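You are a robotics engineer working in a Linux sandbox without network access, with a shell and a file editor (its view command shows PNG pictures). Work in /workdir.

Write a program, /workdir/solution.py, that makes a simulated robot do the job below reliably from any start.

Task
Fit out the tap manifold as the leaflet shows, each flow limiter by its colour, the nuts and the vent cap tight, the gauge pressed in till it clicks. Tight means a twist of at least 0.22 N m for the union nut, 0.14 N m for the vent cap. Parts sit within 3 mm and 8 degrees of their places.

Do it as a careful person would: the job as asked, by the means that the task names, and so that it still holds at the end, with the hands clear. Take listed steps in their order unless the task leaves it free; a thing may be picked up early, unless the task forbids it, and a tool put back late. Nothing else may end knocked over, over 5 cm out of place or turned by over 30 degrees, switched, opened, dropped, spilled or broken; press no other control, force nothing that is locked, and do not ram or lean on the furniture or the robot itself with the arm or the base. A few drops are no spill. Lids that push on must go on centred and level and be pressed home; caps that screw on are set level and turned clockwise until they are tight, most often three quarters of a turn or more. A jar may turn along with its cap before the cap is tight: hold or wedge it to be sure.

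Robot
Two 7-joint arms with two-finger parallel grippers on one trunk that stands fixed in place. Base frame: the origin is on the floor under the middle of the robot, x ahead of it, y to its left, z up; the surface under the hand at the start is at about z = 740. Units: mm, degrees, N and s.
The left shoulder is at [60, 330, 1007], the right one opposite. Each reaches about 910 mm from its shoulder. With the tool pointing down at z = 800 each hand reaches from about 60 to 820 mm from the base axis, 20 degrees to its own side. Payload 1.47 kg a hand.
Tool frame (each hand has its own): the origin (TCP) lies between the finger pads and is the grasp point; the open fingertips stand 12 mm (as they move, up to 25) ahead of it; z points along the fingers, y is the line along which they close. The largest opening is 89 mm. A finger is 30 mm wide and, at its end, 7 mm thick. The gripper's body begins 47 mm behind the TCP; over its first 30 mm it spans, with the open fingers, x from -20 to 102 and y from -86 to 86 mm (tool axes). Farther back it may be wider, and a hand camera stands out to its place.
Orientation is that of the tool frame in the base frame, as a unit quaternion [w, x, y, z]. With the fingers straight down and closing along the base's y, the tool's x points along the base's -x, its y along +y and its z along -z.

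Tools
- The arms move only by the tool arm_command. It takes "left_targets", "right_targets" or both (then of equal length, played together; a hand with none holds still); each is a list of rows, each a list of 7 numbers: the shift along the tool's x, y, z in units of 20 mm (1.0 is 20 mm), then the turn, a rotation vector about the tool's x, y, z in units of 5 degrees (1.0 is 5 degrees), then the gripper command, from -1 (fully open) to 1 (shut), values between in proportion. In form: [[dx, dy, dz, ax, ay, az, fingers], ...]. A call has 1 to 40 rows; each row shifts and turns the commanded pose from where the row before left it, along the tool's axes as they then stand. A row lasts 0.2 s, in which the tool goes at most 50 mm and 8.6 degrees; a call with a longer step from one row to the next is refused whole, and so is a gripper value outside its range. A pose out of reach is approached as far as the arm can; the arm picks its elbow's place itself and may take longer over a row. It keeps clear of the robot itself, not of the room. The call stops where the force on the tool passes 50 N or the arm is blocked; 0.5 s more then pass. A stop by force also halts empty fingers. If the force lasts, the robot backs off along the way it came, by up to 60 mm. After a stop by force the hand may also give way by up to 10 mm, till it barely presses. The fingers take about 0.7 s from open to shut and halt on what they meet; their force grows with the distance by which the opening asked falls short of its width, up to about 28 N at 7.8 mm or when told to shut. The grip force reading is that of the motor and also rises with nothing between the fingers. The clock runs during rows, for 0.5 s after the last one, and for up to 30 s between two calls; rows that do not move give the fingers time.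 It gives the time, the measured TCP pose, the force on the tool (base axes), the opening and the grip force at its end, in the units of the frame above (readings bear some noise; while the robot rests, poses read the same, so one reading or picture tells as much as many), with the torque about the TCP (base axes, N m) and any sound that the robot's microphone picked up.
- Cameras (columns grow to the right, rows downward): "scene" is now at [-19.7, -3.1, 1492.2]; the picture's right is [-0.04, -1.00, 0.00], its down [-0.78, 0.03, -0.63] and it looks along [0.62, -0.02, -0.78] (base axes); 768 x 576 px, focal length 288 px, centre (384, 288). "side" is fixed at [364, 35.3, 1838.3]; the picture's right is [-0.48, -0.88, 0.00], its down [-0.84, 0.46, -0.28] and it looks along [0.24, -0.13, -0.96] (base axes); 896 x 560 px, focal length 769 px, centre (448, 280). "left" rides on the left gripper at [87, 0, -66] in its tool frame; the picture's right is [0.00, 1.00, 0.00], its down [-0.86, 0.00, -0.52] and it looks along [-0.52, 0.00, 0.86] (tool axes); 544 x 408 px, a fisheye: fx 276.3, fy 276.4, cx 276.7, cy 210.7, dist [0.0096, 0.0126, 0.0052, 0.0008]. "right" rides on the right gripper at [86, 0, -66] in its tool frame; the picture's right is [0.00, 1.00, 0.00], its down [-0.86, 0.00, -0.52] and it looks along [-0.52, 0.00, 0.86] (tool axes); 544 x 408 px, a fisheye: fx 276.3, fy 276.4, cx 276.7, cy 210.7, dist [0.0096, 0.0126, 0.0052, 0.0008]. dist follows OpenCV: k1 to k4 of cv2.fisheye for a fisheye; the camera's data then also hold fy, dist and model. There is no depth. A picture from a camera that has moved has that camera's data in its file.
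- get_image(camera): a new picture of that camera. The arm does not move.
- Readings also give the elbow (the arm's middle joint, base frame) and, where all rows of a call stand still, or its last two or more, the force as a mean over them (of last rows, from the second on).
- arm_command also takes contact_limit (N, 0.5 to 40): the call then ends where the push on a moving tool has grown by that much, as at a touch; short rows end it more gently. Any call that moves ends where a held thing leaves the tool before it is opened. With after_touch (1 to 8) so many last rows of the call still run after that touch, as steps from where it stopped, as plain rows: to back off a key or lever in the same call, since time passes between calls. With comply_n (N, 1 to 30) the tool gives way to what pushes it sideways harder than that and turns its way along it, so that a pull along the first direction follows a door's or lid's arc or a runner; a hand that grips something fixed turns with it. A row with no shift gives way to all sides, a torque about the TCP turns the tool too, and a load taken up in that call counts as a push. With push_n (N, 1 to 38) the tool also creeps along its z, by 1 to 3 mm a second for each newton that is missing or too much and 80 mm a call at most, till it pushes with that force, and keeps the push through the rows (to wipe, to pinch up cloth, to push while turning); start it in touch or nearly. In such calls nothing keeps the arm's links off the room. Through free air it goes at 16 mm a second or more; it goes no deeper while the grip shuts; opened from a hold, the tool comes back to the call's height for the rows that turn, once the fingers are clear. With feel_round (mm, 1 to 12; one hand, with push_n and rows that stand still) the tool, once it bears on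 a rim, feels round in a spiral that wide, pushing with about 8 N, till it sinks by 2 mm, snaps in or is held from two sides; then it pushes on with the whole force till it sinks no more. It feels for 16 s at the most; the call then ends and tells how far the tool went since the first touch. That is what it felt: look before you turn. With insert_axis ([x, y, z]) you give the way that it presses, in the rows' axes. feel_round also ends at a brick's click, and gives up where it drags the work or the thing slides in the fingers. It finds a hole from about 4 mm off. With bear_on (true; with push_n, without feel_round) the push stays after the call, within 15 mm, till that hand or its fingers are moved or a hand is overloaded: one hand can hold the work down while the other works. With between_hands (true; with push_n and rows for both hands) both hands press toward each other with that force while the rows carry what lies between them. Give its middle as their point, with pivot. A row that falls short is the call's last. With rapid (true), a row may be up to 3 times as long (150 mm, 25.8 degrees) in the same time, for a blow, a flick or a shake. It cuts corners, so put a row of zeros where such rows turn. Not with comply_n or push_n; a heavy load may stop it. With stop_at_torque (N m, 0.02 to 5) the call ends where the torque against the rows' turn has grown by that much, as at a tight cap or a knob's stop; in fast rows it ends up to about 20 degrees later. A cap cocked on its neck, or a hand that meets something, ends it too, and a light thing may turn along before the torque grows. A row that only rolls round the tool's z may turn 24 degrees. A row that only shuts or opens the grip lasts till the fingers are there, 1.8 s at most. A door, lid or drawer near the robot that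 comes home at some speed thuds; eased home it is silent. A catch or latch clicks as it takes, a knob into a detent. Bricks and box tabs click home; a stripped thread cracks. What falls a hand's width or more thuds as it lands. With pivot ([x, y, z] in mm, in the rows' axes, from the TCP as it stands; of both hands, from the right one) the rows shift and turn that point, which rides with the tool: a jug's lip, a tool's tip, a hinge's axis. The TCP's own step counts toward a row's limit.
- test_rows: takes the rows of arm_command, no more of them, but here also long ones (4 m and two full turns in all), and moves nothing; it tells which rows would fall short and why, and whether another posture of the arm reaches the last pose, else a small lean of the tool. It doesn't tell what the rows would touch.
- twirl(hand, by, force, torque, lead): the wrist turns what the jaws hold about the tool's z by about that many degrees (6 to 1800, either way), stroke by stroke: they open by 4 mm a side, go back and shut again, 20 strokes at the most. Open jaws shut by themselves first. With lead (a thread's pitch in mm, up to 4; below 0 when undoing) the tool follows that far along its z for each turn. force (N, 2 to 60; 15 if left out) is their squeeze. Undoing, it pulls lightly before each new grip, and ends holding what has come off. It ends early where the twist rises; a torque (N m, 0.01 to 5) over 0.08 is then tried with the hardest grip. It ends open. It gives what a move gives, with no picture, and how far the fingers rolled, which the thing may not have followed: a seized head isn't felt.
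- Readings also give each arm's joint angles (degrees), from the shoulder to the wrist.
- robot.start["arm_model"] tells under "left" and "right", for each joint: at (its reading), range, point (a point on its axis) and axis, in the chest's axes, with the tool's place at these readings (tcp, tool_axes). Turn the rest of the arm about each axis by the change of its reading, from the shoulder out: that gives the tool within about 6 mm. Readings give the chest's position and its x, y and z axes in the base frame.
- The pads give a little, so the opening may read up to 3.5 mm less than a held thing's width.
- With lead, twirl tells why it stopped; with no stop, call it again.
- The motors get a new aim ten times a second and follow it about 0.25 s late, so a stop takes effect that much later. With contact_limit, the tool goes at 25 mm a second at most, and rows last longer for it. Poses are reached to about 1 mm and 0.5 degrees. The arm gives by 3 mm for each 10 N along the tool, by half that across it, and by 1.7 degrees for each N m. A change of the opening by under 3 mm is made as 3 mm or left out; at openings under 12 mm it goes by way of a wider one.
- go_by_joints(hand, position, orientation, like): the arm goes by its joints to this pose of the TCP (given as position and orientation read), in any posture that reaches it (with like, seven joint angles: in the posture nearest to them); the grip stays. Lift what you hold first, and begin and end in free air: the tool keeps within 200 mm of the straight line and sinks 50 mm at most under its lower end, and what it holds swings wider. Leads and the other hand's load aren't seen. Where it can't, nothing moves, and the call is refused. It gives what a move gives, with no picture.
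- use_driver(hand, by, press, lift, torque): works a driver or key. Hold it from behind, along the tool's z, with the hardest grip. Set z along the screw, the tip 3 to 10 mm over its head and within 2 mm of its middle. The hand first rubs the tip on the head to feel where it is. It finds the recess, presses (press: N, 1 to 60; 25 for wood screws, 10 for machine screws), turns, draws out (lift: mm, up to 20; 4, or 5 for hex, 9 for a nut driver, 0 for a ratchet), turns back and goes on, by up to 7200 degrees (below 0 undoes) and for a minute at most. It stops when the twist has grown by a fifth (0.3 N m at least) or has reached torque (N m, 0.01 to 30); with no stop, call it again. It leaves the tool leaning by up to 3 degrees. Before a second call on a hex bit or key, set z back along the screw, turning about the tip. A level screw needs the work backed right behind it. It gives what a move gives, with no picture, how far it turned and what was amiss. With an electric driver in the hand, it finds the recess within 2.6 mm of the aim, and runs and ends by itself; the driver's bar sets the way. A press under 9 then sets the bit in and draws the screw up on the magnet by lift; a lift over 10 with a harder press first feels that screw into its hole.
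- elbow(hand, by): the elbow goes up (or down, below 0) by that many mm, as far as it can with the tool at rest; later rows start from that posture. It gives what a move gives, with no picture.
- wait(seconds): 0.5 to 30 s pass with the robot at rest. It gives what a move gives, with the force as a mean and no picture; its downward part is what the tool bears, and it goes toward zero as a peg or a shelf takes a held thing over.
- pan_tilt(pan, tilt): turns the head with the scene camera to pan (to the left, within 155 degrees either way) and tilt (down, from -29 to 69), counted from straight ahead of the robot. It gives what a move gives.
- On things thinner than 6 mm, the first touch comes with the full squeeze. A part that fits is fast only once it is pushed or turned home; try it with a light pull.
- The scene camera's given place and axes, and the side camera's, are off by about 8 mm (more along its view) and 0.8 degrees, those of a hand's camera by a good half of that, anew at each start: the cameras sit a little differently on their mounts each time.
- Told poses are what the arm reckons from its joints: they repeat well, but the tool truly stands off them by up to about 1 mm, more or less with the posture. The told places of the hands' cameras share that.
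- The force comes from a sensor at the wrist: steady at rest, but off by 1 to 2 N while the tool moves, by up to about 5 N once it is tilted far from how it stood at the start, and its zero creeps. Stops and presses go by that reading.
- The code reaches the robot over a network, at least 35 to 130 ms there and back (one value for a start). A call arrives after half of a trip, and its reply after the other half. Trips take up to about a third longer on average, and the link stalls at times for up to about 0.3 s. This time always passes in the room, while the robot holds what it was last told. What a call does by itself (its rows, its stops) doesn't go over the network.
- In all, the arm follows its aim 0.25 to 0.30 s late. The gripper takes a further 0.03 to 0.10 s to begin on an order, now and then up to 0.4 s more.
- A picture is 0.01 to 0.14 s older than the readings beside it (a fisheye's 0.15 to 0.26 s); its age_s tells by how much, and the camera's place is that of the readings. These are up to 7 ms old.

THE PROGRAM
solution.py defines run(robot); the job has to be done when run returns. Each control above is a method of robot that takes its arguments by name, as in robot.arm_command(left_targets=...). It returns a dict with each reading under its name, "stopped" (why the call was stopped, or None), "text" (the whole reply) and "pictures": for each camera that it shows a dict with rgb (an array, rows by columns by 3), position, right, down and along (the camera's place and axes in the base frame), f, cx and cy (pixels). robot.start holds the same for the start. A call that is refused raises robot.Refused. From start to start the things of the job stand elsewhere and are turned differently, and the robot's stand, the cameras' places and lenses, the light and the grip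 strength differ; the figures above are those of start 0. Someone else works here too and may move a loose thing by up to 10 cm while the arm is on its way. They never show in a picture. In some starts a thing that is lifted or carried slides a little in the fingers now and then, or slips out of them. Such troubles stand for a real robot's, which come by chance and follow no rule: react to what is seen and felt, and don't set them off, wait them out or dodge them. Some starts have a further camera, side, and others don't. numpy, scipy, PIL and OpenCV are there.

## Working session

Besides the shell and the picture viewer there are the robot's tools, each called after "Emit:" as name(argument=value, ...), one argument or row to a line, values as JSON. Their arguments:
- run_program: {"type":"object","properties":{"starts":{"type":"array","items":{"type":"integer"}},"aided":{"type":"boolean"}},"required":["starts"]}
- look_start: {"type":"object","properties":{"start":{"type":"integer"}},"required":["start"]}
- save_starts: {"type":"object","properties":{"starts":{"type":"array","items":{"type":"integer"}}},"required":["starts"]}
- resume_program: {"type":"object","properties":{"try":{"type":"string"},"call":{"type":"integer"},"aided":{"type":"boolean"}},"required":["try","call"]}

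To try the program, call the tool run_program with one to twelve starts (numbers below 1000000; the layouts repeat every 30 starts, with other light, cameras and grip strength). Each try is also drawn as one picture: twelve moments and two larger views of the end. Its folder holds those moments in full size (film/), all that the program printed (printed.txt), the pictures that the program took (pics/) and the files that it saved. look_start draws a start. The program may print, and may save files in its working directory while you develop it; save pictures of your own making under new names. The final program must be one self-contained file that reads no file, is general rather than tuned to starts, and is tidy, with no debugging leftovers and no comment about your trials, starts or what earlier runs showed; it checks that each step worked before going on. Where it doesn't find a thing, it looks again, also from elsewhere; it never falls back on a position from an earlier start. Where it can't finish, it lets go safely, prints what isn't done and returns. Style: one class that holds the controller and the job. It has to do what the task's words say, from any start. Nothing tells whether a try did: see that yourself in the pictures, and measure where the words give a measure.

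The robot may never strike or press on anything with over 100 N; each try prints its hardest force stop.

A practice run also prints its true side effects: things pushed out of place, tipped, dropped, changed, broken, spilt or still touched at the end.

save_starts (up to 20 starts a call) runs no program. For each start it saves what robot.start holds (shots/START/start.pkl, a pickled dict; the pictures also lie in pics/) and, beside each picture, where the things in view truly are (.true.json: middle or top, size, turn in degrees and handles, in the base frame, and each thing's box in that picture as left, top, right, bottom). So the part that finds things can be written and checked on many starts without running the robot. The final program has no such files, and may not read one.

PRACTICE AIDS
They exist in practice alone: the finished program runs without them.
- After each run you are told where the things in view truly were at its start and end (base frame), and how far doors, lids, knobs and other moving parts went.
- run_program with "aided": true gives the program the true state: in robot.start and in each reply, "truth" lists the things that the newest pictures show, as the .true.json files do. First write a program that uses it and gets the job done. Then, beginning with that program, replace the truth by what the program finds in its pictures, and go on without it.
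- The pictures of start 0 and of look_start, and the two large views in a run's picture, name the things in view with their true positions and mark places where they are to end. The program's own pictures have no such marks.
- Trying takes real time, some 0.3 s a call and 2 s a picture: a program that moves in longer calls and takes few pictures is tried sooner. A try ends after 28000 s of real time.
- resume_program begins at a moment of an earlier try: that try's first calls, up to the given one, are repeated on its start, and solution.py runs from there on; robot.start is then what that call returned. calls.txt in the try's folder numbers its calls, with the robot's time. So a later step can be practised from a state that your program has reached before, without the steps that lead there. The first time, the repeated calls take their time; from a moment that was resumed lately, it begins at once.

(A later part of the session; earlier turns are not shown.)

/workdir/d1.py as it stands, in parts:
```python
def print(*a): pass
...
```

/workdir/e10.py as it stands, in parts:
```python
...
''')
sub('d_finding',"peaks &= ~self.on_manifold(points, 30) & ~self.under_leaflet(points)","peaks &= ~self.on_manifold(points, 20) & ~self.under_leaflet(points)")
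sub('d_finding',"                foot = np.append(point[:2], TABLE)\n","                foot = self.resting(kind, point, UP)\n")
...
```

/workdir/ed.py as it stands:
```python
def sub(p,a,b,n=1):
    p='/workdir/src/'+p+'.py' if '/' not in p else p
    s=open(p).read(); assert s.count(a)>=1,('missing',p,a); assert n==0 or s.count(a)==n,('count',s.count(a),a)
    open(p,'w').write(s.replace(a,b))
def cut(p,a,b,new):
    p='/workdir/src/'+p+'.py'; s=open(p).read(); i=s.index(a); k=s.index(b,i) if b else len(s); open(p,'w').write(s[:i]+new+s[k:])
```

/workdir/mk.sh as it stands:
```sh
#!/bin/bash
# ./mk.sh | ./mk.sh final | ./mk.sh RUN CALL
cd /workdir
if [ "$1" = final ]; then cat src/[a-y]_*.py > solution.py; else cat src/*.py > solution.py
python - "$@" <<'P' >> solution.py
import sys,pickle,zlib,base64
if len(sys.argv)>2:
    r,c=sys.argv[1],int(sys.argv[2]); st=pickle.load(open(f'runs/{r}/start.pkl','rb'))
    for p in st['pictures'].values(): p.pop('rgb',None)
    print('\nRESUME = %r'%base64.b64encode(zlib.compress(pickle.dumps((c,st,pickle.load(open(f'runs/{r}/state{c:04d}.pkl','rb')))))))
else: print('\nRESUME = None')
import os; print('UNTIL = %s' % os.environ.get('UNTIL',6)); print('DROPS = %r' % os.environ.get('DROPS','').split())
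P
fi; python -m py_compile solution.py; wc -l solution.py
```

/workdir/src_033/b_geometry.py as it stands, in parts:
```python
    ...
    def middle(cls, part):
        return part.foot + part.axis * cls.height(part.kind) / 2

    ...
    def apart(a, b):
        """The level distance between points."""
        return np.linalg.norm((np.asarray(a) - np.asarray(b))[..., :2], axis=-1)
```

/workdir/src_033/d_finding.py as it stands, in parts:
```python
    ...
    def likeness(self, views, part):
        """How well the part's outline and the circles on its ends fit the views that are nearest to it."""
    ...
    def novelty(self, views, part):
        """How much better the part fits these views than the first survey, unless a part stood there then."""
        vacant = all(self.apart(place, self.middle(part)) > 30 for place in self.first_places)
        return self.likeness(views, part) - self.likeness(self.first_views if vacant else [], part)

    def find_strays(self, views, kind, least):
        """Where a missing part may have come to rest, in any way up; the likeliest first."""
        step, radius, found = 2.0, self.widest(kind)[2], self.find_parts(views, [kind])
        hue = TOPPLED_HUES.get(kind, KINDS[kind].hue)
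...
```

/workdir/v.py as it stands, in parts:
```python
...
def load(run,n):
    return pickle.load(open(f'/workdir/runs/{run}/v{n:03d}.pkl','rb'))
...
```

Emit:
resume_program(
  try="033_start27",
  call=131,
  aided=true,
)

```text
start 27: the program ran to its end; ended at 445 s after 163 calls; force stops 0; side effects: none; picture: runs/034_start27/film.png
truly, at the start (base frame, mm): mesh strainer middle [501.0, 221.0, 750.0], turned -144.0 degrees; green flow limiter middle [576.0, 29.0, 748.0], turned -41.0 degrees; hose tail middle [762.0, 266.0, 760.0], turned -23.0 degrees; mesh strainer middle [504.0, 378.0, 750.0], turned 164.0 degrees; orange flow limiter middle [667.0, -309.0, 748.0], turned -106.0 degrees; hose tail middle [606.0, 177.0, 760.0], turned 23.0 degrees; mesh strainer middle [351.0, 280.0, 750.0], turned -28.0 degrees; blue flow limiter middle [513.0, -55.0, 748.0], turned 92.0 degrees; hose tail middle [439.0, 57.0, 760.0], turned 90.0 degrees; mesh strainer middle [523.0, 6.0, 750.0], turned 13.0 degrees; green flow limiter middle [512.0, -185.0, 748.0], turned -140.0 degrees; hose tail middle [785.0, -47.0, 760.0], turned -149.0 degrees; union nut middle [575.0, 123.0, 752.0], turned 43.0 degrees; union nut middle [461.0, 4.0, 752.0], turned -54.0 degrees; union nut middle [684.0, -213.0, 752.0], turned -2.0 degrees; union nut middle [597.0, -171.0, 752.0], turned 152.0 degrees
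truly, at the end (base frame, mm): mesh strainer middle [686.0, 28.0, 801.0], turned -164.0 degrees; green flow limiter middle [576.0, 29.0, 748.0], turned -41.0 degrees; hose tail middle [762.0, 266.0, 760.0], turned -23.0 degrees; mesh strainer middle [686.0, 159.0, 801.0], turned 125.0 degrees; orange flow limiter middle [667.0, -309.0, 748.0], turned -106.0 degrees; hose tail middle [606.0, 177.0, 760.0], turned 23.0 degrees; mesh strainer middle [686.0, 93.0, 801.0], turned -59.0 degrees; blue flow limiter middle [513.0, -55.0, 748.0], turned 92.0 degrees; hose tail middle [439.0, 57.0, 760.0], turned 90.0 degrees; mesh strainer middle [686.0, -39.0, 801.0], turned -118.0 degrees; green flow limiter middle [512.0, -185.0, 748.0], turned -140.0 degrees; hose tail middle [785.0, -47.0, 760.0], turned -149.0 degrees; union nut middle [575.0, 123.0, 752.0], turned 43.0 degrees; union nut middle [461.0, 4.0, 752.0], turned -54.0 degrees; union nut middle [684.0, -213.0, 752.0], turned -2.0 degrees; union nut middle [597.0, -171.0, 752.0], turned 152.0 degrees
Setback: the strainer did not sit at its place
The manifold is fitted out.
```

```bash
cd /workdir && head -30 runs/034_start27/log.txt | cut -c1-190; UNTIL=2 ./mk.sh 033_start32 216
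```

```text
#132 secure
#138   sits strainer 4 {cost=0 hand=right tilt=15 yaw=35.90 goal_yaw=24.94} -> False
#139   grip right {kind=strainer foot=[686.9 -38.8 810. ] axis=[0. 0. 1.]} [685.7 -39.3 847.5] R 16 15
#142     fingers right 0 -> None [685.1 -38.9 848. ] e[-0.5  0.3  0.3] F[0.1, -0.1, 0.2] T[0.01, 0.02, 0.02] op24.5 
#146   SETBACK secure the strainer did not sit at its place
#146 get_clear the strainer did not sit at its place
#148 set_down
#150   lead [380.1 -60.  738. ] -> True [379.3 -61.6 776.5] e[ 0.5 -0.7  0.3] F[0.1, -0.2, -0.2] T[0.02, 0.0, 0.02] op24.5 
#150   release
#152   examine {kind=strainer foot=[380.1 -60.  740. ] axis=[-0.  0.  1.]}
#162     unwind right
#171   EXAMINED strainer v3-6 True [381.  -57.2 748. ] az 100 el 0 (mesh s [1.  0.8 0. ] tilt 91)
#171 turn_over {kind=strainer foot=[382.7 -67.  748. ] axis=[-0.2  1.   0. ]}
#171   plan_turn {kind=strainer foot=[382.7 -67.  748. ] axis=[-0.2  1.   0. ]} -> (right {kind=strainer foot=[-16.    0.   21.2] axis=[ 1.  -0.  -0.1] width=16 tilt=64.00 attitude=R positio
#172   grip right {kind=strainer foot=[382.7 -67.  748. ] axis=[-0.2  1.   0. ]} [379.7 -49.9 768. ] R 16 64.00 [0. 0. 1.]
#176     fingers right 0 -> None [379.1 -50.3 767.6] e[-0.4 -0.3 -0.3] F[0.0, -0.3, 0.3] T[0.03, -0.01, 0.02] op15.7 
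#180   set_down
#182     lead [407.8 147.  741. ] -> False [400.9 137.2 767.8] e[0. 0. 0.] F[0.8, -0.5, 0.8] T[0.05, 0.05, 0.13] op15.7 STOP the force on the tool changed by as much as was asked; the comman
#182     release
#184     examine {kind=strainer foot=[407.8 147.  743. ] axis=[0.2 0.3 0.9]}
#185       unwind right
#203     EXAMINED strainer v8-11 True [406.5 144.4 750. ] az 0 el 90 (mesh s [0.5 0.4 0. ] tilt 0)
#203 install {kind=strainer foot=[504.3 378.5 740. ] axis=[0. 0. 1.] score=0.83} 1
#203   plan_carry {kind=strainer foot=[504.3 378.5 740. ] axis=[0. 0. 1.] score=0.83} 1 -> {cost=0.78 hand=left tilt=15 yaw=18.23 goal_yaw=-27.24}
#203   pick {kind=strainer foot=[504.3 378.5 740. ] axis=[0. 0. 1.] score=0.83} {cost=0.78 hand=left tilt=15 yaw=18.23 goal_yaw=-27.24}
#209     match_top v12 strainer [504.3 378.5 740. ] 3 -> (0.96 [504.4 378.5 740. ])
#209     confirm {kind=strainer foot=[504.4 378.5 740. ] axis=[0. 0. 1.] score=0.83} {cost=0.78 hand=left tilt=15 yaw=18.23 goal_yaw=-27.24} -> True
#209     grip left {kind=strainer foot=[504.4 378.5 740. ] axis=[0. 0. 1.] score=0.83} [503.1 378.  777.5] R 16 15
#212       fingers left 0 -> None [502.6 377.8 777.3] e[-0.3 -0.2 -0.1] F[0.0, -0.1, 0.3] T[0.01, 0.0, 0.01] op15.0 
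#214   aim_at 1 {cost=0.78 hand=left tilt=15 yaw=18.23 goal_yaw=-27.24}
1722 solution.py
```

Emit:
resume_program(
  try="033_start32",
  call=216,
  aided=true,
)

```text
start 32: the program ran to its end; ended at 457 s after 121 calls; force stops 0; side effects: none; picture: runs/035_start32/film.png
truly, at the start (base frame, mm): mesh strainer middle [572.0, 203.0, 750.0], turned -109.0 degrees; green flow limiter middle [515.0, -168.0, 748.0], turned 128.0 degrees; hose tail middle [550.0, 64.0, 760.0], turned -85.0 degrees; mesh strainer middle [407.0, 99.0, 750.0], turned 165.0 degrees; orange flow limiter middle [578.0, -341.0, 748.0], turned -147.0 degrees; hose tail middle [351.0, 303.0, 760.0], turned 50.0 degrees; mesh strainer middle [454.0, -11.0, 750.0], turned 5.0 degrees; blue flow limiter middle [512.0, -127.0, 748.0], turned -107.0 degrees; hose tail middle [749.0, 264.0, 760.0], turned 75.0 degrees; mesh strainer middle [416.0, 1.0, 750.0], turned -135.0 degrees; green flow limiter middle [653.0, -300.0, 748.0], turned 67.0 degrees; hose tail middle [597.0, -39.0, 760.0], turned -174.0 degrees; union nut middle [538.0, -52.0, 752.0], turned -89.0 degrees; union nut middle [593.0, -164.0, 752.0], turned -55.0 degrees; union nut middle [685.0, -356.0, 752.0], turned 160.0 degrees; union nut middle [674.0, -436.0, 752.0], turned -47.0 degrees
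truly, at the end (base frame, mm): mesh strainer middle [686.0, 110.0, 801.0], turned -129.0 degrees; green flow limiter middle [686.0, -89.0, 819.0], turned 128.0 degrees; hose tail middle [550.0, 64.0, 760.0], turned -85.0 degrees; mesh strainer middle [686.0, 44.0, 801.0], turned 126.0 degrees; orange flow limiter middle [685.0, 43.0, 819.0], turned -127.0 degrees; hose tail middle [351.0, 303.0, 760.0], turned 50.0 degrees; mesh strainer middle [686.0, -89.0, 801.0], turned -6.0 degrees; blue flow limiter middle [686.0, -23.0, 819.0], turned -104.0 degrees; hose tail middle [749.0, 264.0, 760.0], turned 75.0 degrees; mesh strainer middle [686.0, -23.0, 801.0], turned -154.0 degrees; green flow limiter middle [685.0, 109.0, 819.0], turned 127.0 degrees; hose tail middle [597.0, -39.0, 760.0], turned -174.0 degrees; union nut middle [538.0, -52.0, 752.0], turned -89.0 degrees; union nut middle [593.0, -164.0, 752.0], turned -55.0 degrees; union nut middle [685.0, -356.0, 752.0], turned 160.0 degrees; union nut middle [674.0, -436.0, 752.0], turned -47.0 degrees
Setback: the green did not sit at its place
The manifold is fitted out.
```

```bash
cd /workdir && sed -n 155,215p runs/033_start32/log.txt | grep -v ODD | cut -c1-330; grep -n "EXAMINED" runs/033_start27/log.txt | cut -c1-150 | head; tail -3 runs/033_start32/printed.txt
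```

```text
#428     unwind right
#439   EXAMINED green v113-116 True [438.6  31.2 748. ] az 0 el 90 (green  [-0.4  0.2  0. ] tilt 0)
#439 search 0.12
#439   overview
#441     unwind right
#493     move right [ 725. -240.  920.] R -> True [ 726.3 -241.   919.8] e[0. 0. 0.] F[-0.4, -2.5, -0.5] T[0.34, -0.04, 0.17] op19.6 
#514     move right [725. -80. 920.] R -> True [725.1 -80.9 920.7] e[0. 0. 0.] F[-0.1, -2.6, -0.7] T[0.36, -0.03, 0.16] op19.6 
#516   find_strays L24 strainer 0.12 -> L8
#516   find_strays L24 green 0.12 -> ({kind=green foot=[439.8  31.7 740. ] axis=[0. 0. 1.] score=0.89} {kind=green foot=[439.9  31.  740. ] axis=[0. 0. 1.] score=0.88})
#516 stock 4052 missing (strainer green) blu[ 511.8 -126.8]0.88 nut[ 673.6 -436.3]0.86 nut[537.8 -52.3]0.85 tai[596.6 -38.3]0.84 nut[ 685.3 -356.7]0.82 nut[ 592.6 -163.7]0.80 tai[550.3  65.3]0.79 cap[ 720.3 -241.4]0.78 gau[695.7 291.6]0.74 tai[749.9 265.4]0.73 tai[351.4 302. ]0.72 gre[438.6  31.2]1.00
#516 search 0.08
#516   overview
#554     unwind left
#589     move right [690. -45. 920.] R -> True [690.1 -44.8 920.2] e[0. 0. 0.] F[-0.2, -2.6, -0.5] T[0.35, -0.01, 0.16] op19.6 
#591   find_strays L24 strainer 0.08 -> L10
#591   examine {kind=strainer foot=[570.5 489.1 748. ] axis=[0. 1. 0.] score=0.20}
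#596   EXAMINED strainer v165-165 False [562.5 511.5 748. ] az 150 el 0
#596   examine {kind=strainer foot=[545.6 507.9 748. ] axis=[0.9 0.5 0. ] score=0.09}
#599   EXAMINED strainer v166-166 False [555.3 508.5 748. ] az 20 el 0
#599   find_strays L24 green 0.08 -> ({kind=green foot=[438.6  31.3 740. ] axis=[0. 0. 1.] score=0.94} {kind=green foot=[438.7  31.4 740. ] axis=[0. 0. 1.] score=0.93} {kind=green foot=[567.2 574.2 748. ] axis=[-0.5 -0.9  0. ] score=0.15} {kind=green foot=[563.5 569.7 740. ] axis=[0. 0. 1.] score=0.13})
#599   examine {kind=green foot=[567.2 574.2 748. ] axis=[-0.5 -0.9  0. ] score=0.15}
#617   EXAMINED green v167-170 True [552.3 569.  748. ] az 59 el 0
#617 stock 4290 missing (strainer) blu[ 511.8 -126.8]0.88 nut[ 673.6 -436.3]0.86 nut[537.8 -52.3]0.85 tai[596.6 -38.3]0.84 nut[ 685.3 -356.7]0.82 nut[ 592.6 -163.7]0.80 tai[550.3  65.3]0.79 cap[ 720.3 -241.4]0.78 gau[695.7 291.6]0.74 tai[749.9 265.4]0.73 tai[351.4 302. ]0.72 gre[438.6  31.2]1.00 gre[548.3 562.1]0.15
#617 search 0.05
#617   overview
#690     move right [ 705. -100.  920.] R -> True [704.8 -99.9 920.7] e[0. 0. 0.] F[-0.1, -2.4, -0.7] T[0.36, -0.05, 0.16] op19.6 
#692   find_strays L24 strainer 0.05 -> L13
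#692   examine {kind=strainer foot=[574.  502.2 748. ] axis=[-0.5  0.9  0. ] score=0.16}
#697   EXAMINED strainer v195-195 False [571.  500.2 748. ] az 90 el 0
#697   examine {kind=strainer foot=[563.3 482.8 748. ] axis=[0.5 0.9 0. ] score=0.15}
#700   EXAMINED strainer v196-196 False [571.1 500.4 748. ] az 90 el 0
#700   examine {kind=strainer foot=[ 642.1 -183.2  755. ] axis=[1. 0. 0.] score=0.11}
#703   EXAMINED strainer v197-197 False [ 648.8 -186.4  757. ] az 0 el 90
#703 stock 3841 missing (strainer) blu[ 511.8 -126.8]0.88 nut[ 673.6 -436.3]0.86 nut[537.8 -52.3]0.85 tai[596.6 -38.3]0.84 nut[ 685.3 -356.7]0.82 nut[ 592.6 -163.7]0.80 tai[550.3  65.3]0.79 cap[ 720.3 -241.4]0.78 gau[695.7 291.6]0.74 tai[749.9 265.4]0.73 tai[351.4 302. ]0.72 gre[438.6  31.2]1.00 gre[548.3 562.1]0.15
37:#220   EXAMINED strainer v64-64 False [754.1 373.1 748. ] az 150 el 0
77:#354   EXAMINED strainer v96-99 True [411.4 -88.4 750. ] az 0 el 90 (mesh s [0.4 0.6 0. ] tilt 0)
95:#386   EXAMINED strainer v103-106 True [440.9 150.4 750. ] az 0 el 90 (mesh s [0.9 0.4 0. ] tilt 0)
113:#421   EXAMINED strainer v110-113 True [ 440.6 -118.7  750. ] az 0 el 90 (mesh s [0.6 0.3 0. ] tilt 0)
132:#455   EXAMINED strainer v117-120 True [410.5 -89.8 750. ] az 0 el 90 (mesh s [-0.5  0.2  0. ] tilt 0)
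150:#488   EXAMINED strainer v124-127 True [ 439.3 -119.8  750. ] az 0 el 90 (mesh s [-0.7  0.2  0. ] tilt 0)
168:#520   EXAMINED strainer v131-134 True [410. 150. 750.] az 0 el 90 (mesh s [-0. -0.  0.] tilt 0)
187:#554   EXAMINED strainer v138-141 True [ 440.1 -118.9  750. ] az 0 el 90 (mesh s [0.1 0.1 0. ] tilt 0)
207:#590   EXAMINED strainer v145-148 True [410.4 -90.3 750. ] az 0 el 90 (mesh s [-0.6  0.7  0. ] tilt 0)
226:#625   EXAMINED strainer v152-155 True [ 440.3 -119.6  750. ] az 0 el 90 (mesh s [ 0.3 -0.6  0. ] tilt 0)
Setback: the green does not sit at its place
Setback: the strainer has left its place
Not done: strainer at tap 4, green at tap 1, blue at tap 3, green at tap 4, tail at tap 1, tail at tap 2, tail at tap 3, tail at tap 4, nut at tap 1, nut at tap 2, nut at tap 3, nut at tap 4, gauge at the gauge port, cap at the vent
```

```bash
cd /workdir && python - <<'E'
import json,glob,collections,numpy as np
R=collections.defaultdict(list)
for d in sorted(glob.glob('shots/*')):
    seen={}
    for f in glob.glob(d+'/pics/*.true.json'):
        T=json.load(open(f))
        T=T if isinstance(T,list) else T.get('things',T)
        for t in T:
            if 'centre' in t: seen[(t['name'],tuple(t['centre']))]=t
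    for (n,c),t in seen.items(): R[n].append(c)
for n,v in R.items():
    v=np.array(v); print(n,len(v),v.min(0),v.max(0))
E
```

```text
mesh strainer 120 [ 351. -207.  750.] [852. 473. 750.]
green flow limiter 60 [ 383. -395.  748.] [661.  49. 748.]
hose tail 120 [ 351. -238.  760.] [828. 467. 760.]
orange flow limiter 30 [ 373. -454.  748.] [ 684. -109.  748.]
blue flow limiter 30 [ 384. -362.  748.] [710.  25. 748.]
union nut 120 [ 461. -464.  752.] [778. 123. 752.]
```

View /workdir/runs/033_start32/film.png

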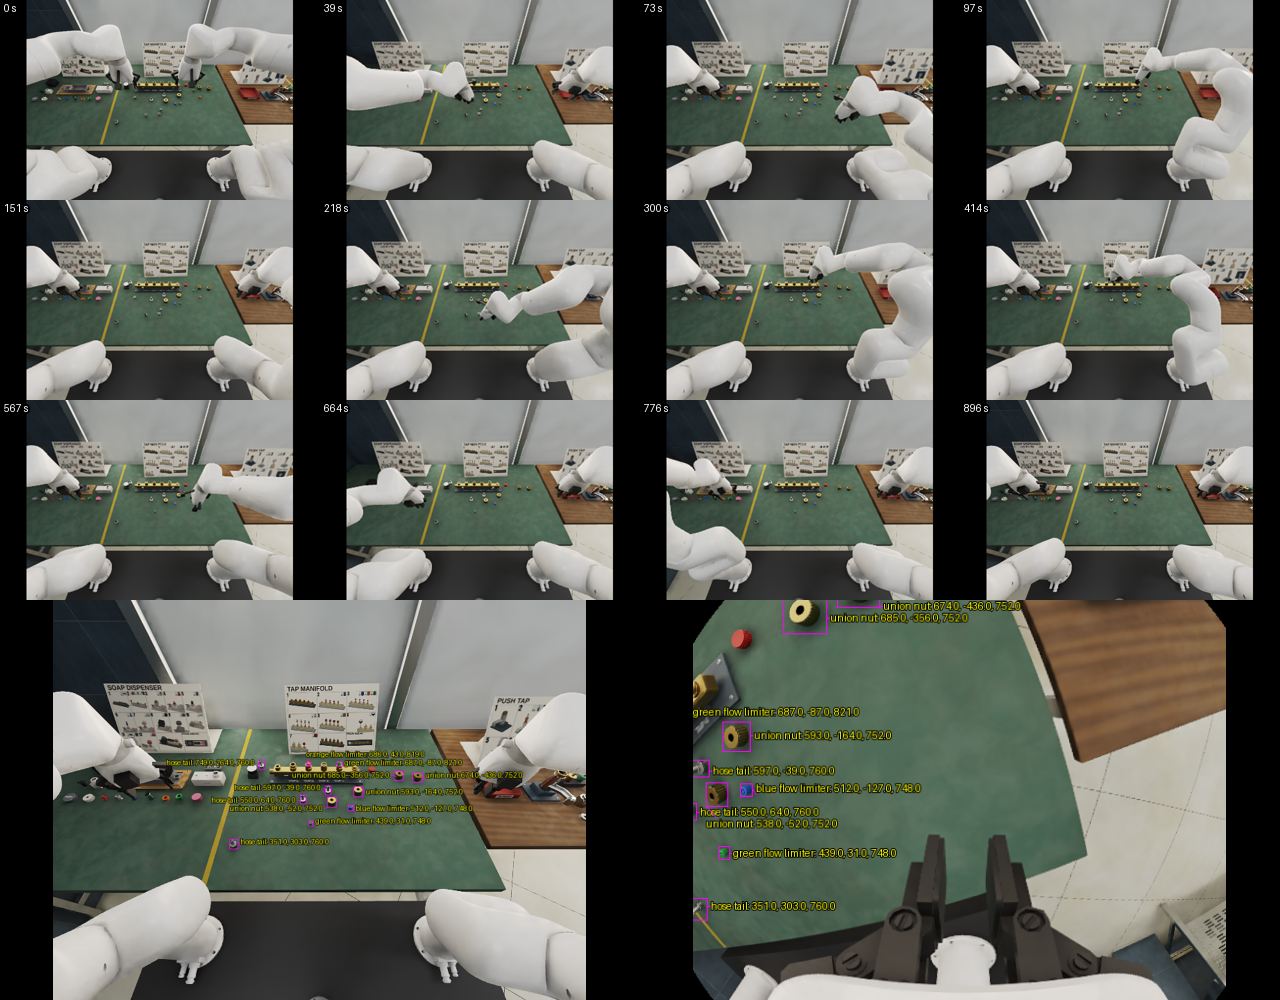

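```bash
cd /workdir && python - <<'E'
from ed import *
sub('d_finding','''        """How much better the part fits these views than the first survey, unless a part stood there then."""
        vacant = all(self.apart(place, self.middle(part)) > 30 for place in self.first_places)
        return self.likeness(views, part) - self.likeness(self.first_views if vacant else [], part)
''','''        """How much better the part fits these views than the first survey, unless a part stood there then.

        Far from where any part stood it counts for less: the things there are someone else's."""
        distance = min((self.apart(place, self.middle(part)) for place in self.first_places), default=0)
        before = self.likeness(self.first_views, part) if distance > 30 else 0
        return self.likeness(views, part) - before - np.clip((distance - 150) / 1000, 0, 0.12)
''')
E
./mk.sh; cat t15.py; for r in runs/03[23]*; do grep -h "find_strays" $r/log.txt | sed 's/axis=\[[^]]*\]//g; s/kind=[a-z]* //g; s/foot=//g' | cut -c1-150 | sed "s/^/${r:5} /"; done | grep -v "_start27\|_start32" | head -50
```

```text
1725 solution.py
from v import *
import re
np.set_printoptions(suppress=True,precision=2,linewidth=200)
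for r in sorted(glob.glob('runs/'+sys.argv[1]+'*')):
    r=r[5:]; L=open(f'runs/{r}/log.txt').read(); st=sorted(glob.glob(f'runs/{r}/state*.pkl')); seen=0; fv=None
    pics=[int(l.split()[0]) for l in open(f'runs/{r}/calls.txt') if 'get_image' in l]
    for m in re.finditer(r'^#(\d+) search\n(?:.*\n)*?#(\d+) +find_strays L24 (\w+)',L,re.M):
        call=int(m[1]); ns=[i for i,c in enumerate(pics) if c<=int(m[2])][-24:]
        if m[3]=='gauge':
            seen+=1
            if seen>2: continue
        j=Replay(r,[i for i,s in enumerate(st) if int(s[-8:-4])==call][0])
        if fv is None: j.first(); fv=j.first_views,j.first_places
        j.first_views,j.first_places=fv; j.phantoms=[]
        vs=[j.view(n) for n in ns]; t=time.time(); c=[p for p in j.find_strays(vs,m[3],0.05) if j.wanted(p)]
        print(r[4:],call,m[3],'%.0fs'%(time.time()-t),' | '.join('%.2f %s el%d'%(p.score,j.middle(p)[:2].round(),np.degrees(np.arcsin(p.axis[2]))) for p in c[:6]),flush=True)
import resource; print("max MB",resource.getrusage(0).ru_maxrss/1024)
032_start74 #201   find_strays L24 strainer 0.18 -> L16
032_start75 #351   find_strays L24 green 0.18 -> ({[574.8 146.6 748. ]  score=0.81} {[582.  146.1 740. ]  score=0.75})
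032_start75 #759   find_strays L24 nut 0.18 -> ({[513.  -67.1 740. ]  score=1.12} {[512.7 -67.1 740. ]  score=1.11} {[584.3 -36.3 740. ]  score=1.08} {[584.6 -36.
032_start93 #546   find_strays L24 nut 0.18 -> ({[ 667.6 -351.7  740. ]  score=1.14} {[ 667.6 -351.7  740. ]  score=1.14} {[ 531.1 -130.7  740. ]  score=1.10} {[ 
032_start94 #820   find_strays L24 cap 0.18 -> ({[ 761.8 -288.9  740. ]  score=0.71} {[ 761.6 -288.5  740. ]  score=0.71})
033_start26 #203   find_strays L24 strainer 0.18 -> L16
033_start26 #326   find_strays L24 strainer 0.18 -> L17
033_start26 #584   find_strays L24 green 0.18 -> ({[ 573.2 -393.1  740. ]  score=0.92} {[ 530.3 -156.8  740. ]  score=0.91} {[ 574.  -392.7  740. ]  score=0.91} {
033_start26 #783   find_strays L24 tail 0.18 -> L15
033_start26 #1020   find_strays L24 nut 0.18 -> L8
033_start26 #1161   find_strays L24 nut 0.18 -> L8
033_start26 #1822   find_strays L24 cap 0.18 -> ({[ 626.5 -260.1  740. ]  score=0.70} {[ 626.5 -260.1  740. ]  score=0.70})
033_start28 #213   find_strays L24 strainer 0.18 -> L17
033_start28 #438   find_strays L24 green 0.18 -> ({[ 593.1 -124.5  740. ]  score=0.92} {[ 593.1 -124.5  740. ]  score=0.92} {[460.9 -53.3 740. ]  score=0.92} {[46
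033_start28 #634   find_strays L24 tail 0.18 -> L12
033_start28 #828   find_strays L24 nut 0.18 -> L10
033_start28 #1431   find_strays L24 cap 0.18 -> ({[ 741.5 -245.2  753. ]  score=0.73} {[ 741.3 -236.5  740. ]  score=0.72})
033_start29 #203   find_strays L24 strainer 0.18 -> L20
033_start29 #411   find_strays L24 green 0.18 -> ({[ 458. -120.  740.]  score=0.90} {[ 458.3 -119.3  740. ]  score=0.89} {[612.2  42.9 748. ]  score=0.80} {[608.2
033_start29 #541   find_strays L24 green 0.18 -> ({[ 458. -120.  740.]  score=0.90} {[ 458.3 -119.3  740. ]  score=0.89} {[444.   97.2 748. ]  score=0.79} {[439.9
033_start29 #644   find_strays L24 green 0.18 -> ({[435.2  82.3 748. ]  score=0.84} {[439.7  90.1 740. ]  score=0.76} {[ 458.6 -119.7  740. ]  score=0.61} {[ 458.
033_start29 #749   find_strays L24 green 0.18 -> ({[ 458.3 -119.6  740. ]  score=0.90} {[ 458.  -120.3  740. ]  score=0.89} {[443.2  95.8 748. ]  score=0.80} {[43
033_start29 #857   find_strays L24 green 0.18 -> ({[ 457.9 -120.1  740. ]  score=0.90} {[ 458.4 -119.6  740. ]  score=0.89} {[434.4  81.4 748. ]  score=0.79} {[43
033_start29 #1094   find_strays L24 tail 0.18 -> L11
033_start29 #1290   find_strays L24 tail 0.18 -> L10
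033_start29 #1389   find_strays L24 tail 0.18 -> L9
033_start29 #1492   find_strays L24 tail 0.18 -> L10
033_start29 #1721   find_strays L24 nut 0.18 -> L8
033_start29 #2253   find_strays L24 cap 0.18 -> ({[488.1  13.7 740. ]  score=0.70} {[488.1  13.7 740. ]  score=0.70})
033_start29 #2356   find_strays L24 cap 0.18 -> ({[510.9  24.  740. ]  score=0.50} {[510.8  22.8 740. ]  score=0.49})
033_start30 #204   find_strays L24 strainer 0.18 -> L15
033_start30 #395   find_strays L24 green 0.18 -> ({[ 545.9 -343.5  748. ]  score=0.85} {[ 485.8 -174.9  740. ]  score=0.85} {[ 484.9 -174.6  740. ]  score=0.83} {
033_start30 #658   find_strays L24 tail 0.18 -> L10
033_start30 #903   find_strays L24 nut 0.18 -> L9
033_start30 #1454   find_strays L24 cap 0.18 -> ({[ 620.7 -286.1  740. ]  score=0.72} {[ 620.5 -286.4  740. ]  score=0.70})
033_start31 #204   find_strays L24 strainer 0.18 -> L18
033_start31 #311   find_strays L24 strainer 0.18 -> L16
033_start31 #448   find_strays L24 strainer 0.18 -> L16
033_start31 #685   find_strays L24 orange 0.18 -> L20
033_start31 #945   find_strays L24 tail 0.18 -> L14
033_start31 #1089   find_strays L24 tail 0.18 -> L9
033_start31 #1290   find_strays L24 nut 0.18 -> L11
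033_start31 #1773   find_strays L24 cap 0.18 -> ({[ 618.5 -193.1  740. ]  score=0.74} {[ 618.6 -193.8  740. ]  score=0.73})
033_start35 #202   find_strays L24 strainer 0.18 -> L17
033_start35 #399   find_strays L24 orange 0.18 -> L18
033_start35 #571   find_strays L24 green 0.18 -> ({[565.3 123.1 740. ]  score=0.95} {[565.  123.4 740. ]  score=0.94})
033_start35 #712   find_strays L24 tail 0.18 -> L13
033_start35 #974   find_strays L24 nut 0.18 -> L8
033_start35 #1566   find_strays L24 cap 0.18 -> ({[ 617.  -120.4  740. ]  score=0.72} {[ 617.2 -120.2  740. ]  score=0.72})
```

```bash
cd /workdir && ./mk.sh final && awk 'length>120 {print FILENAME": "FNR": "length": "$0}' src/[a-y]_*.py; python -m pyflakes solution.py 2>&1 | head; python - <<'E'
import re,ast
s=open('solution.py').read(); t=ast.parse(s)
names=[n.name for n in ast.walk(t) if isinstance(n,ast.FunctionDef)]
for n in t.body:
    if isinstance(n,ast.Assign):
        names+=[x.id for x in ast.walk(n.targets[0]) if isinstance(x,ast.Name)]
print([n for n in names if len(re.findall(r'\b'+n+r'\b',s))<2])
attrs=set(re.findall(r'self\.(\w+)',s)); print([a for a in attrs if len(re.findall(r'\b'+a+r'\b',s))<2])
E
grep -h "leaflet_tints" runs/03[23]*/log.txt | cut -c1-200 | head -20
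```

```text
1567 solution.py
src/b_geometry.py: 65: 121:         boxes = [[(-15, min(side * inner, side * outer), tip - back), (15, max(side * inner, side * outer), tip - front)]
src/c_pictures.py: 107: 122:         """Fits concentric edges, square to the axes' z, near the centre; gives the score (1 at best) and their centre."""
src/e_arms.py: 49: 123:         rows = [[*map(float, np.divide(shift, 20)), *map(float, np.divide(turn, 5)), float(grip)] for shift, turn in steps]
src/f_planning.py: 35: 128:                 clouds.append(self.skin(KINDS[self.placed.kind].body, self.seat(self.placed.kind, self.placed.socket) + 4 * UP))
src/f_planning.py: 54: 121:         """A pose between two that lets the wrist roll the right way round, with the fingers down; None if not needed."""
src/f_planning.py: 64: 121:         position = np.clip(np.mean([position for position, _ in poses], 0), (400, -500, TABLE + 130), (600, 500, np.inf))
src/f_planning.py: 77: 124:                 for share in np.linspace(0, 1, int(max(np.linalg.norm(end - begin) / 20, np.linalg.norm(turn) / 0.15)) + 2):
src/f_planning.py: 91: 128:                  for corners in ([], [detour]) for level in np.arange(min(start[2], position[2], TABLE + 200), TABLE + 215, 12)]
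src/h_handling.py: 14: 121:             view = self.look_at(plan.hand, part.foot + self.height(part.kind) * UP, plan.yaw, min(plan.tilt, 27), height)
src/h_handling.py: 127: 125:                 elif not self.rise(hand, 60, step=10, contact_limit=8) and self.held is not None and self.reading['stopped']:
src/i_righting.py: 45: 121:                 for cover, foot, side in self.turning_holds(part.kind, axis, width, (attitude, self.attitude(yaw, end))):
src/i_righting.py: 46: 121:                     yield SimpleNamespace(kind=part.kind, foot=foot, axis=axis, width=width, tilt=end, attitude=attitude,
src/i_righting.py: 100: 123:                         total = cost + sum(self.awkwardness(hand, cloud, place, attitude, 0) for place in (start, end)) / 2
src/i_righting.py: 152: 123:         fits = [(*self.match_resting(above, kind, place, axis, 15), axis) for axis in self.resting_axes(kind, 10) if above]
src/k_job.py: 75: 124:             pairs += zip(sorted((part for part in self.parts if part.kind == kind), key=lambda part: part.foot[1]), sockets)
python3.13: No module named pyflakes
['__init__']
[]
#113   leaflet_tints v34 -> [[ 0.2 -0.2 -0.3] [-0.4  0.4 -0.7] [-0.3 -0.3  0.2] [ 0.2 -0.2 -0.3]]
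#114   leaflet_tints v34 -> [[ 0.1 -0.2 -0.2] [-0.4  0.4 -0.6] [-0.3 -0.3  0.3] [ 0.2 -0.2 -0.2]]
#113   leaflet_tints v34 -> [[ 0.2 -0.2 -0.2] [-0.4  0.4 -0.6] [-0.3 -0.3  0.3] [ 0.2 -0.2 -0.3]]
#114   leaflet_tints v34 -> [[ 0.2 -0.3 -0.3] [-0.4  0.4 -0.7] [-0.3 -0.3  0.3] [ 0.2 -0.2 -0.3]]
#113   leaflet_tints v34 -> [[ 0.2 -0.2 -0.3] [-0.4  0.4 -0.7] [-0.3 -0.3  0.2] [ 0.2 -0.2 -0.3]]
#113   leaflet_tints v34 -> [[ 0.2 -0.2 -0.2] [-0.3  0.3 -0.5] [-0.2 -0.3  0.2] [ 0.2 -0.2 -0.2]]
#113   leaflet_tints v34 -> [[ 0.1 -0.1 -0.2] [-0.4  0.4 -0.6] [-0.3 -0.3  0.2] [ 0.1 -0.1 -0.2]]
#113   leaflet_tints v34 -> [[ 0.1 -0.1 -0.2] [-0.4  0.4 -0.6] [-0.2 -0.2  0.2] [ 0.1 -0.1 -0.2]]
#114   leaflet_tints v34 -> [[ 0.2 -0.2 -0.2] [-0.4  0.4 -0.6] [-0.3 -0.3  0.2] [ 0.2 -0.2 -0.2]]
#113   leaflet_tints v34 -> [[ 0.2 -0.2 -0.2] [-0.4  0.4 -0.6] [-0.3 -0.4  0.3] [ 0.2 -0.3 -0.2]]
#113   leaflet_tints v34 -> [[ 0.2 -0.3 -0.2] [-0.4  0.4 -0.6] [-0.3 -0.4  0.3] [ 0.2 -0.3 -0.2]]
#113   leaflet_tints v34 -> [[ 0.1 -0.1 -0.2] [-0.4  0.4 -0.5] [-0.2 -0.2  0.2] [ 0.1 -0.1 -0.2]]
#114   leaflet_tints v34 -> [[ 0.2 -0.2 -0.2] [-0.4  0.4 -0.6] [-0.3 -0.3  0.3] [ 0.2 -0.2 -0.3]]
#113   leaflet_tints v34 -> [[ 0.2 -0.2 -0.2] [-0.4  0.4 -0.6] [-0.3 -0.3  0.3] [ 0.2 -0.2 -0.3]]
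#113   leaflet_tints v34 -> [[ 0.1 -0.1 -0.2] [-0.4  0.4 -0.6] [-0.2 -0.2  0.2] [ 0.2 -0.2 -0.2]]
#113   leaflet_tints v34 -> [[ 0.2 -0.2 -0.2] [-0.4  0.4 -0.6] [-0.3 -0.3  0.3] [ 0.2 -0.2 -0.2]]
```

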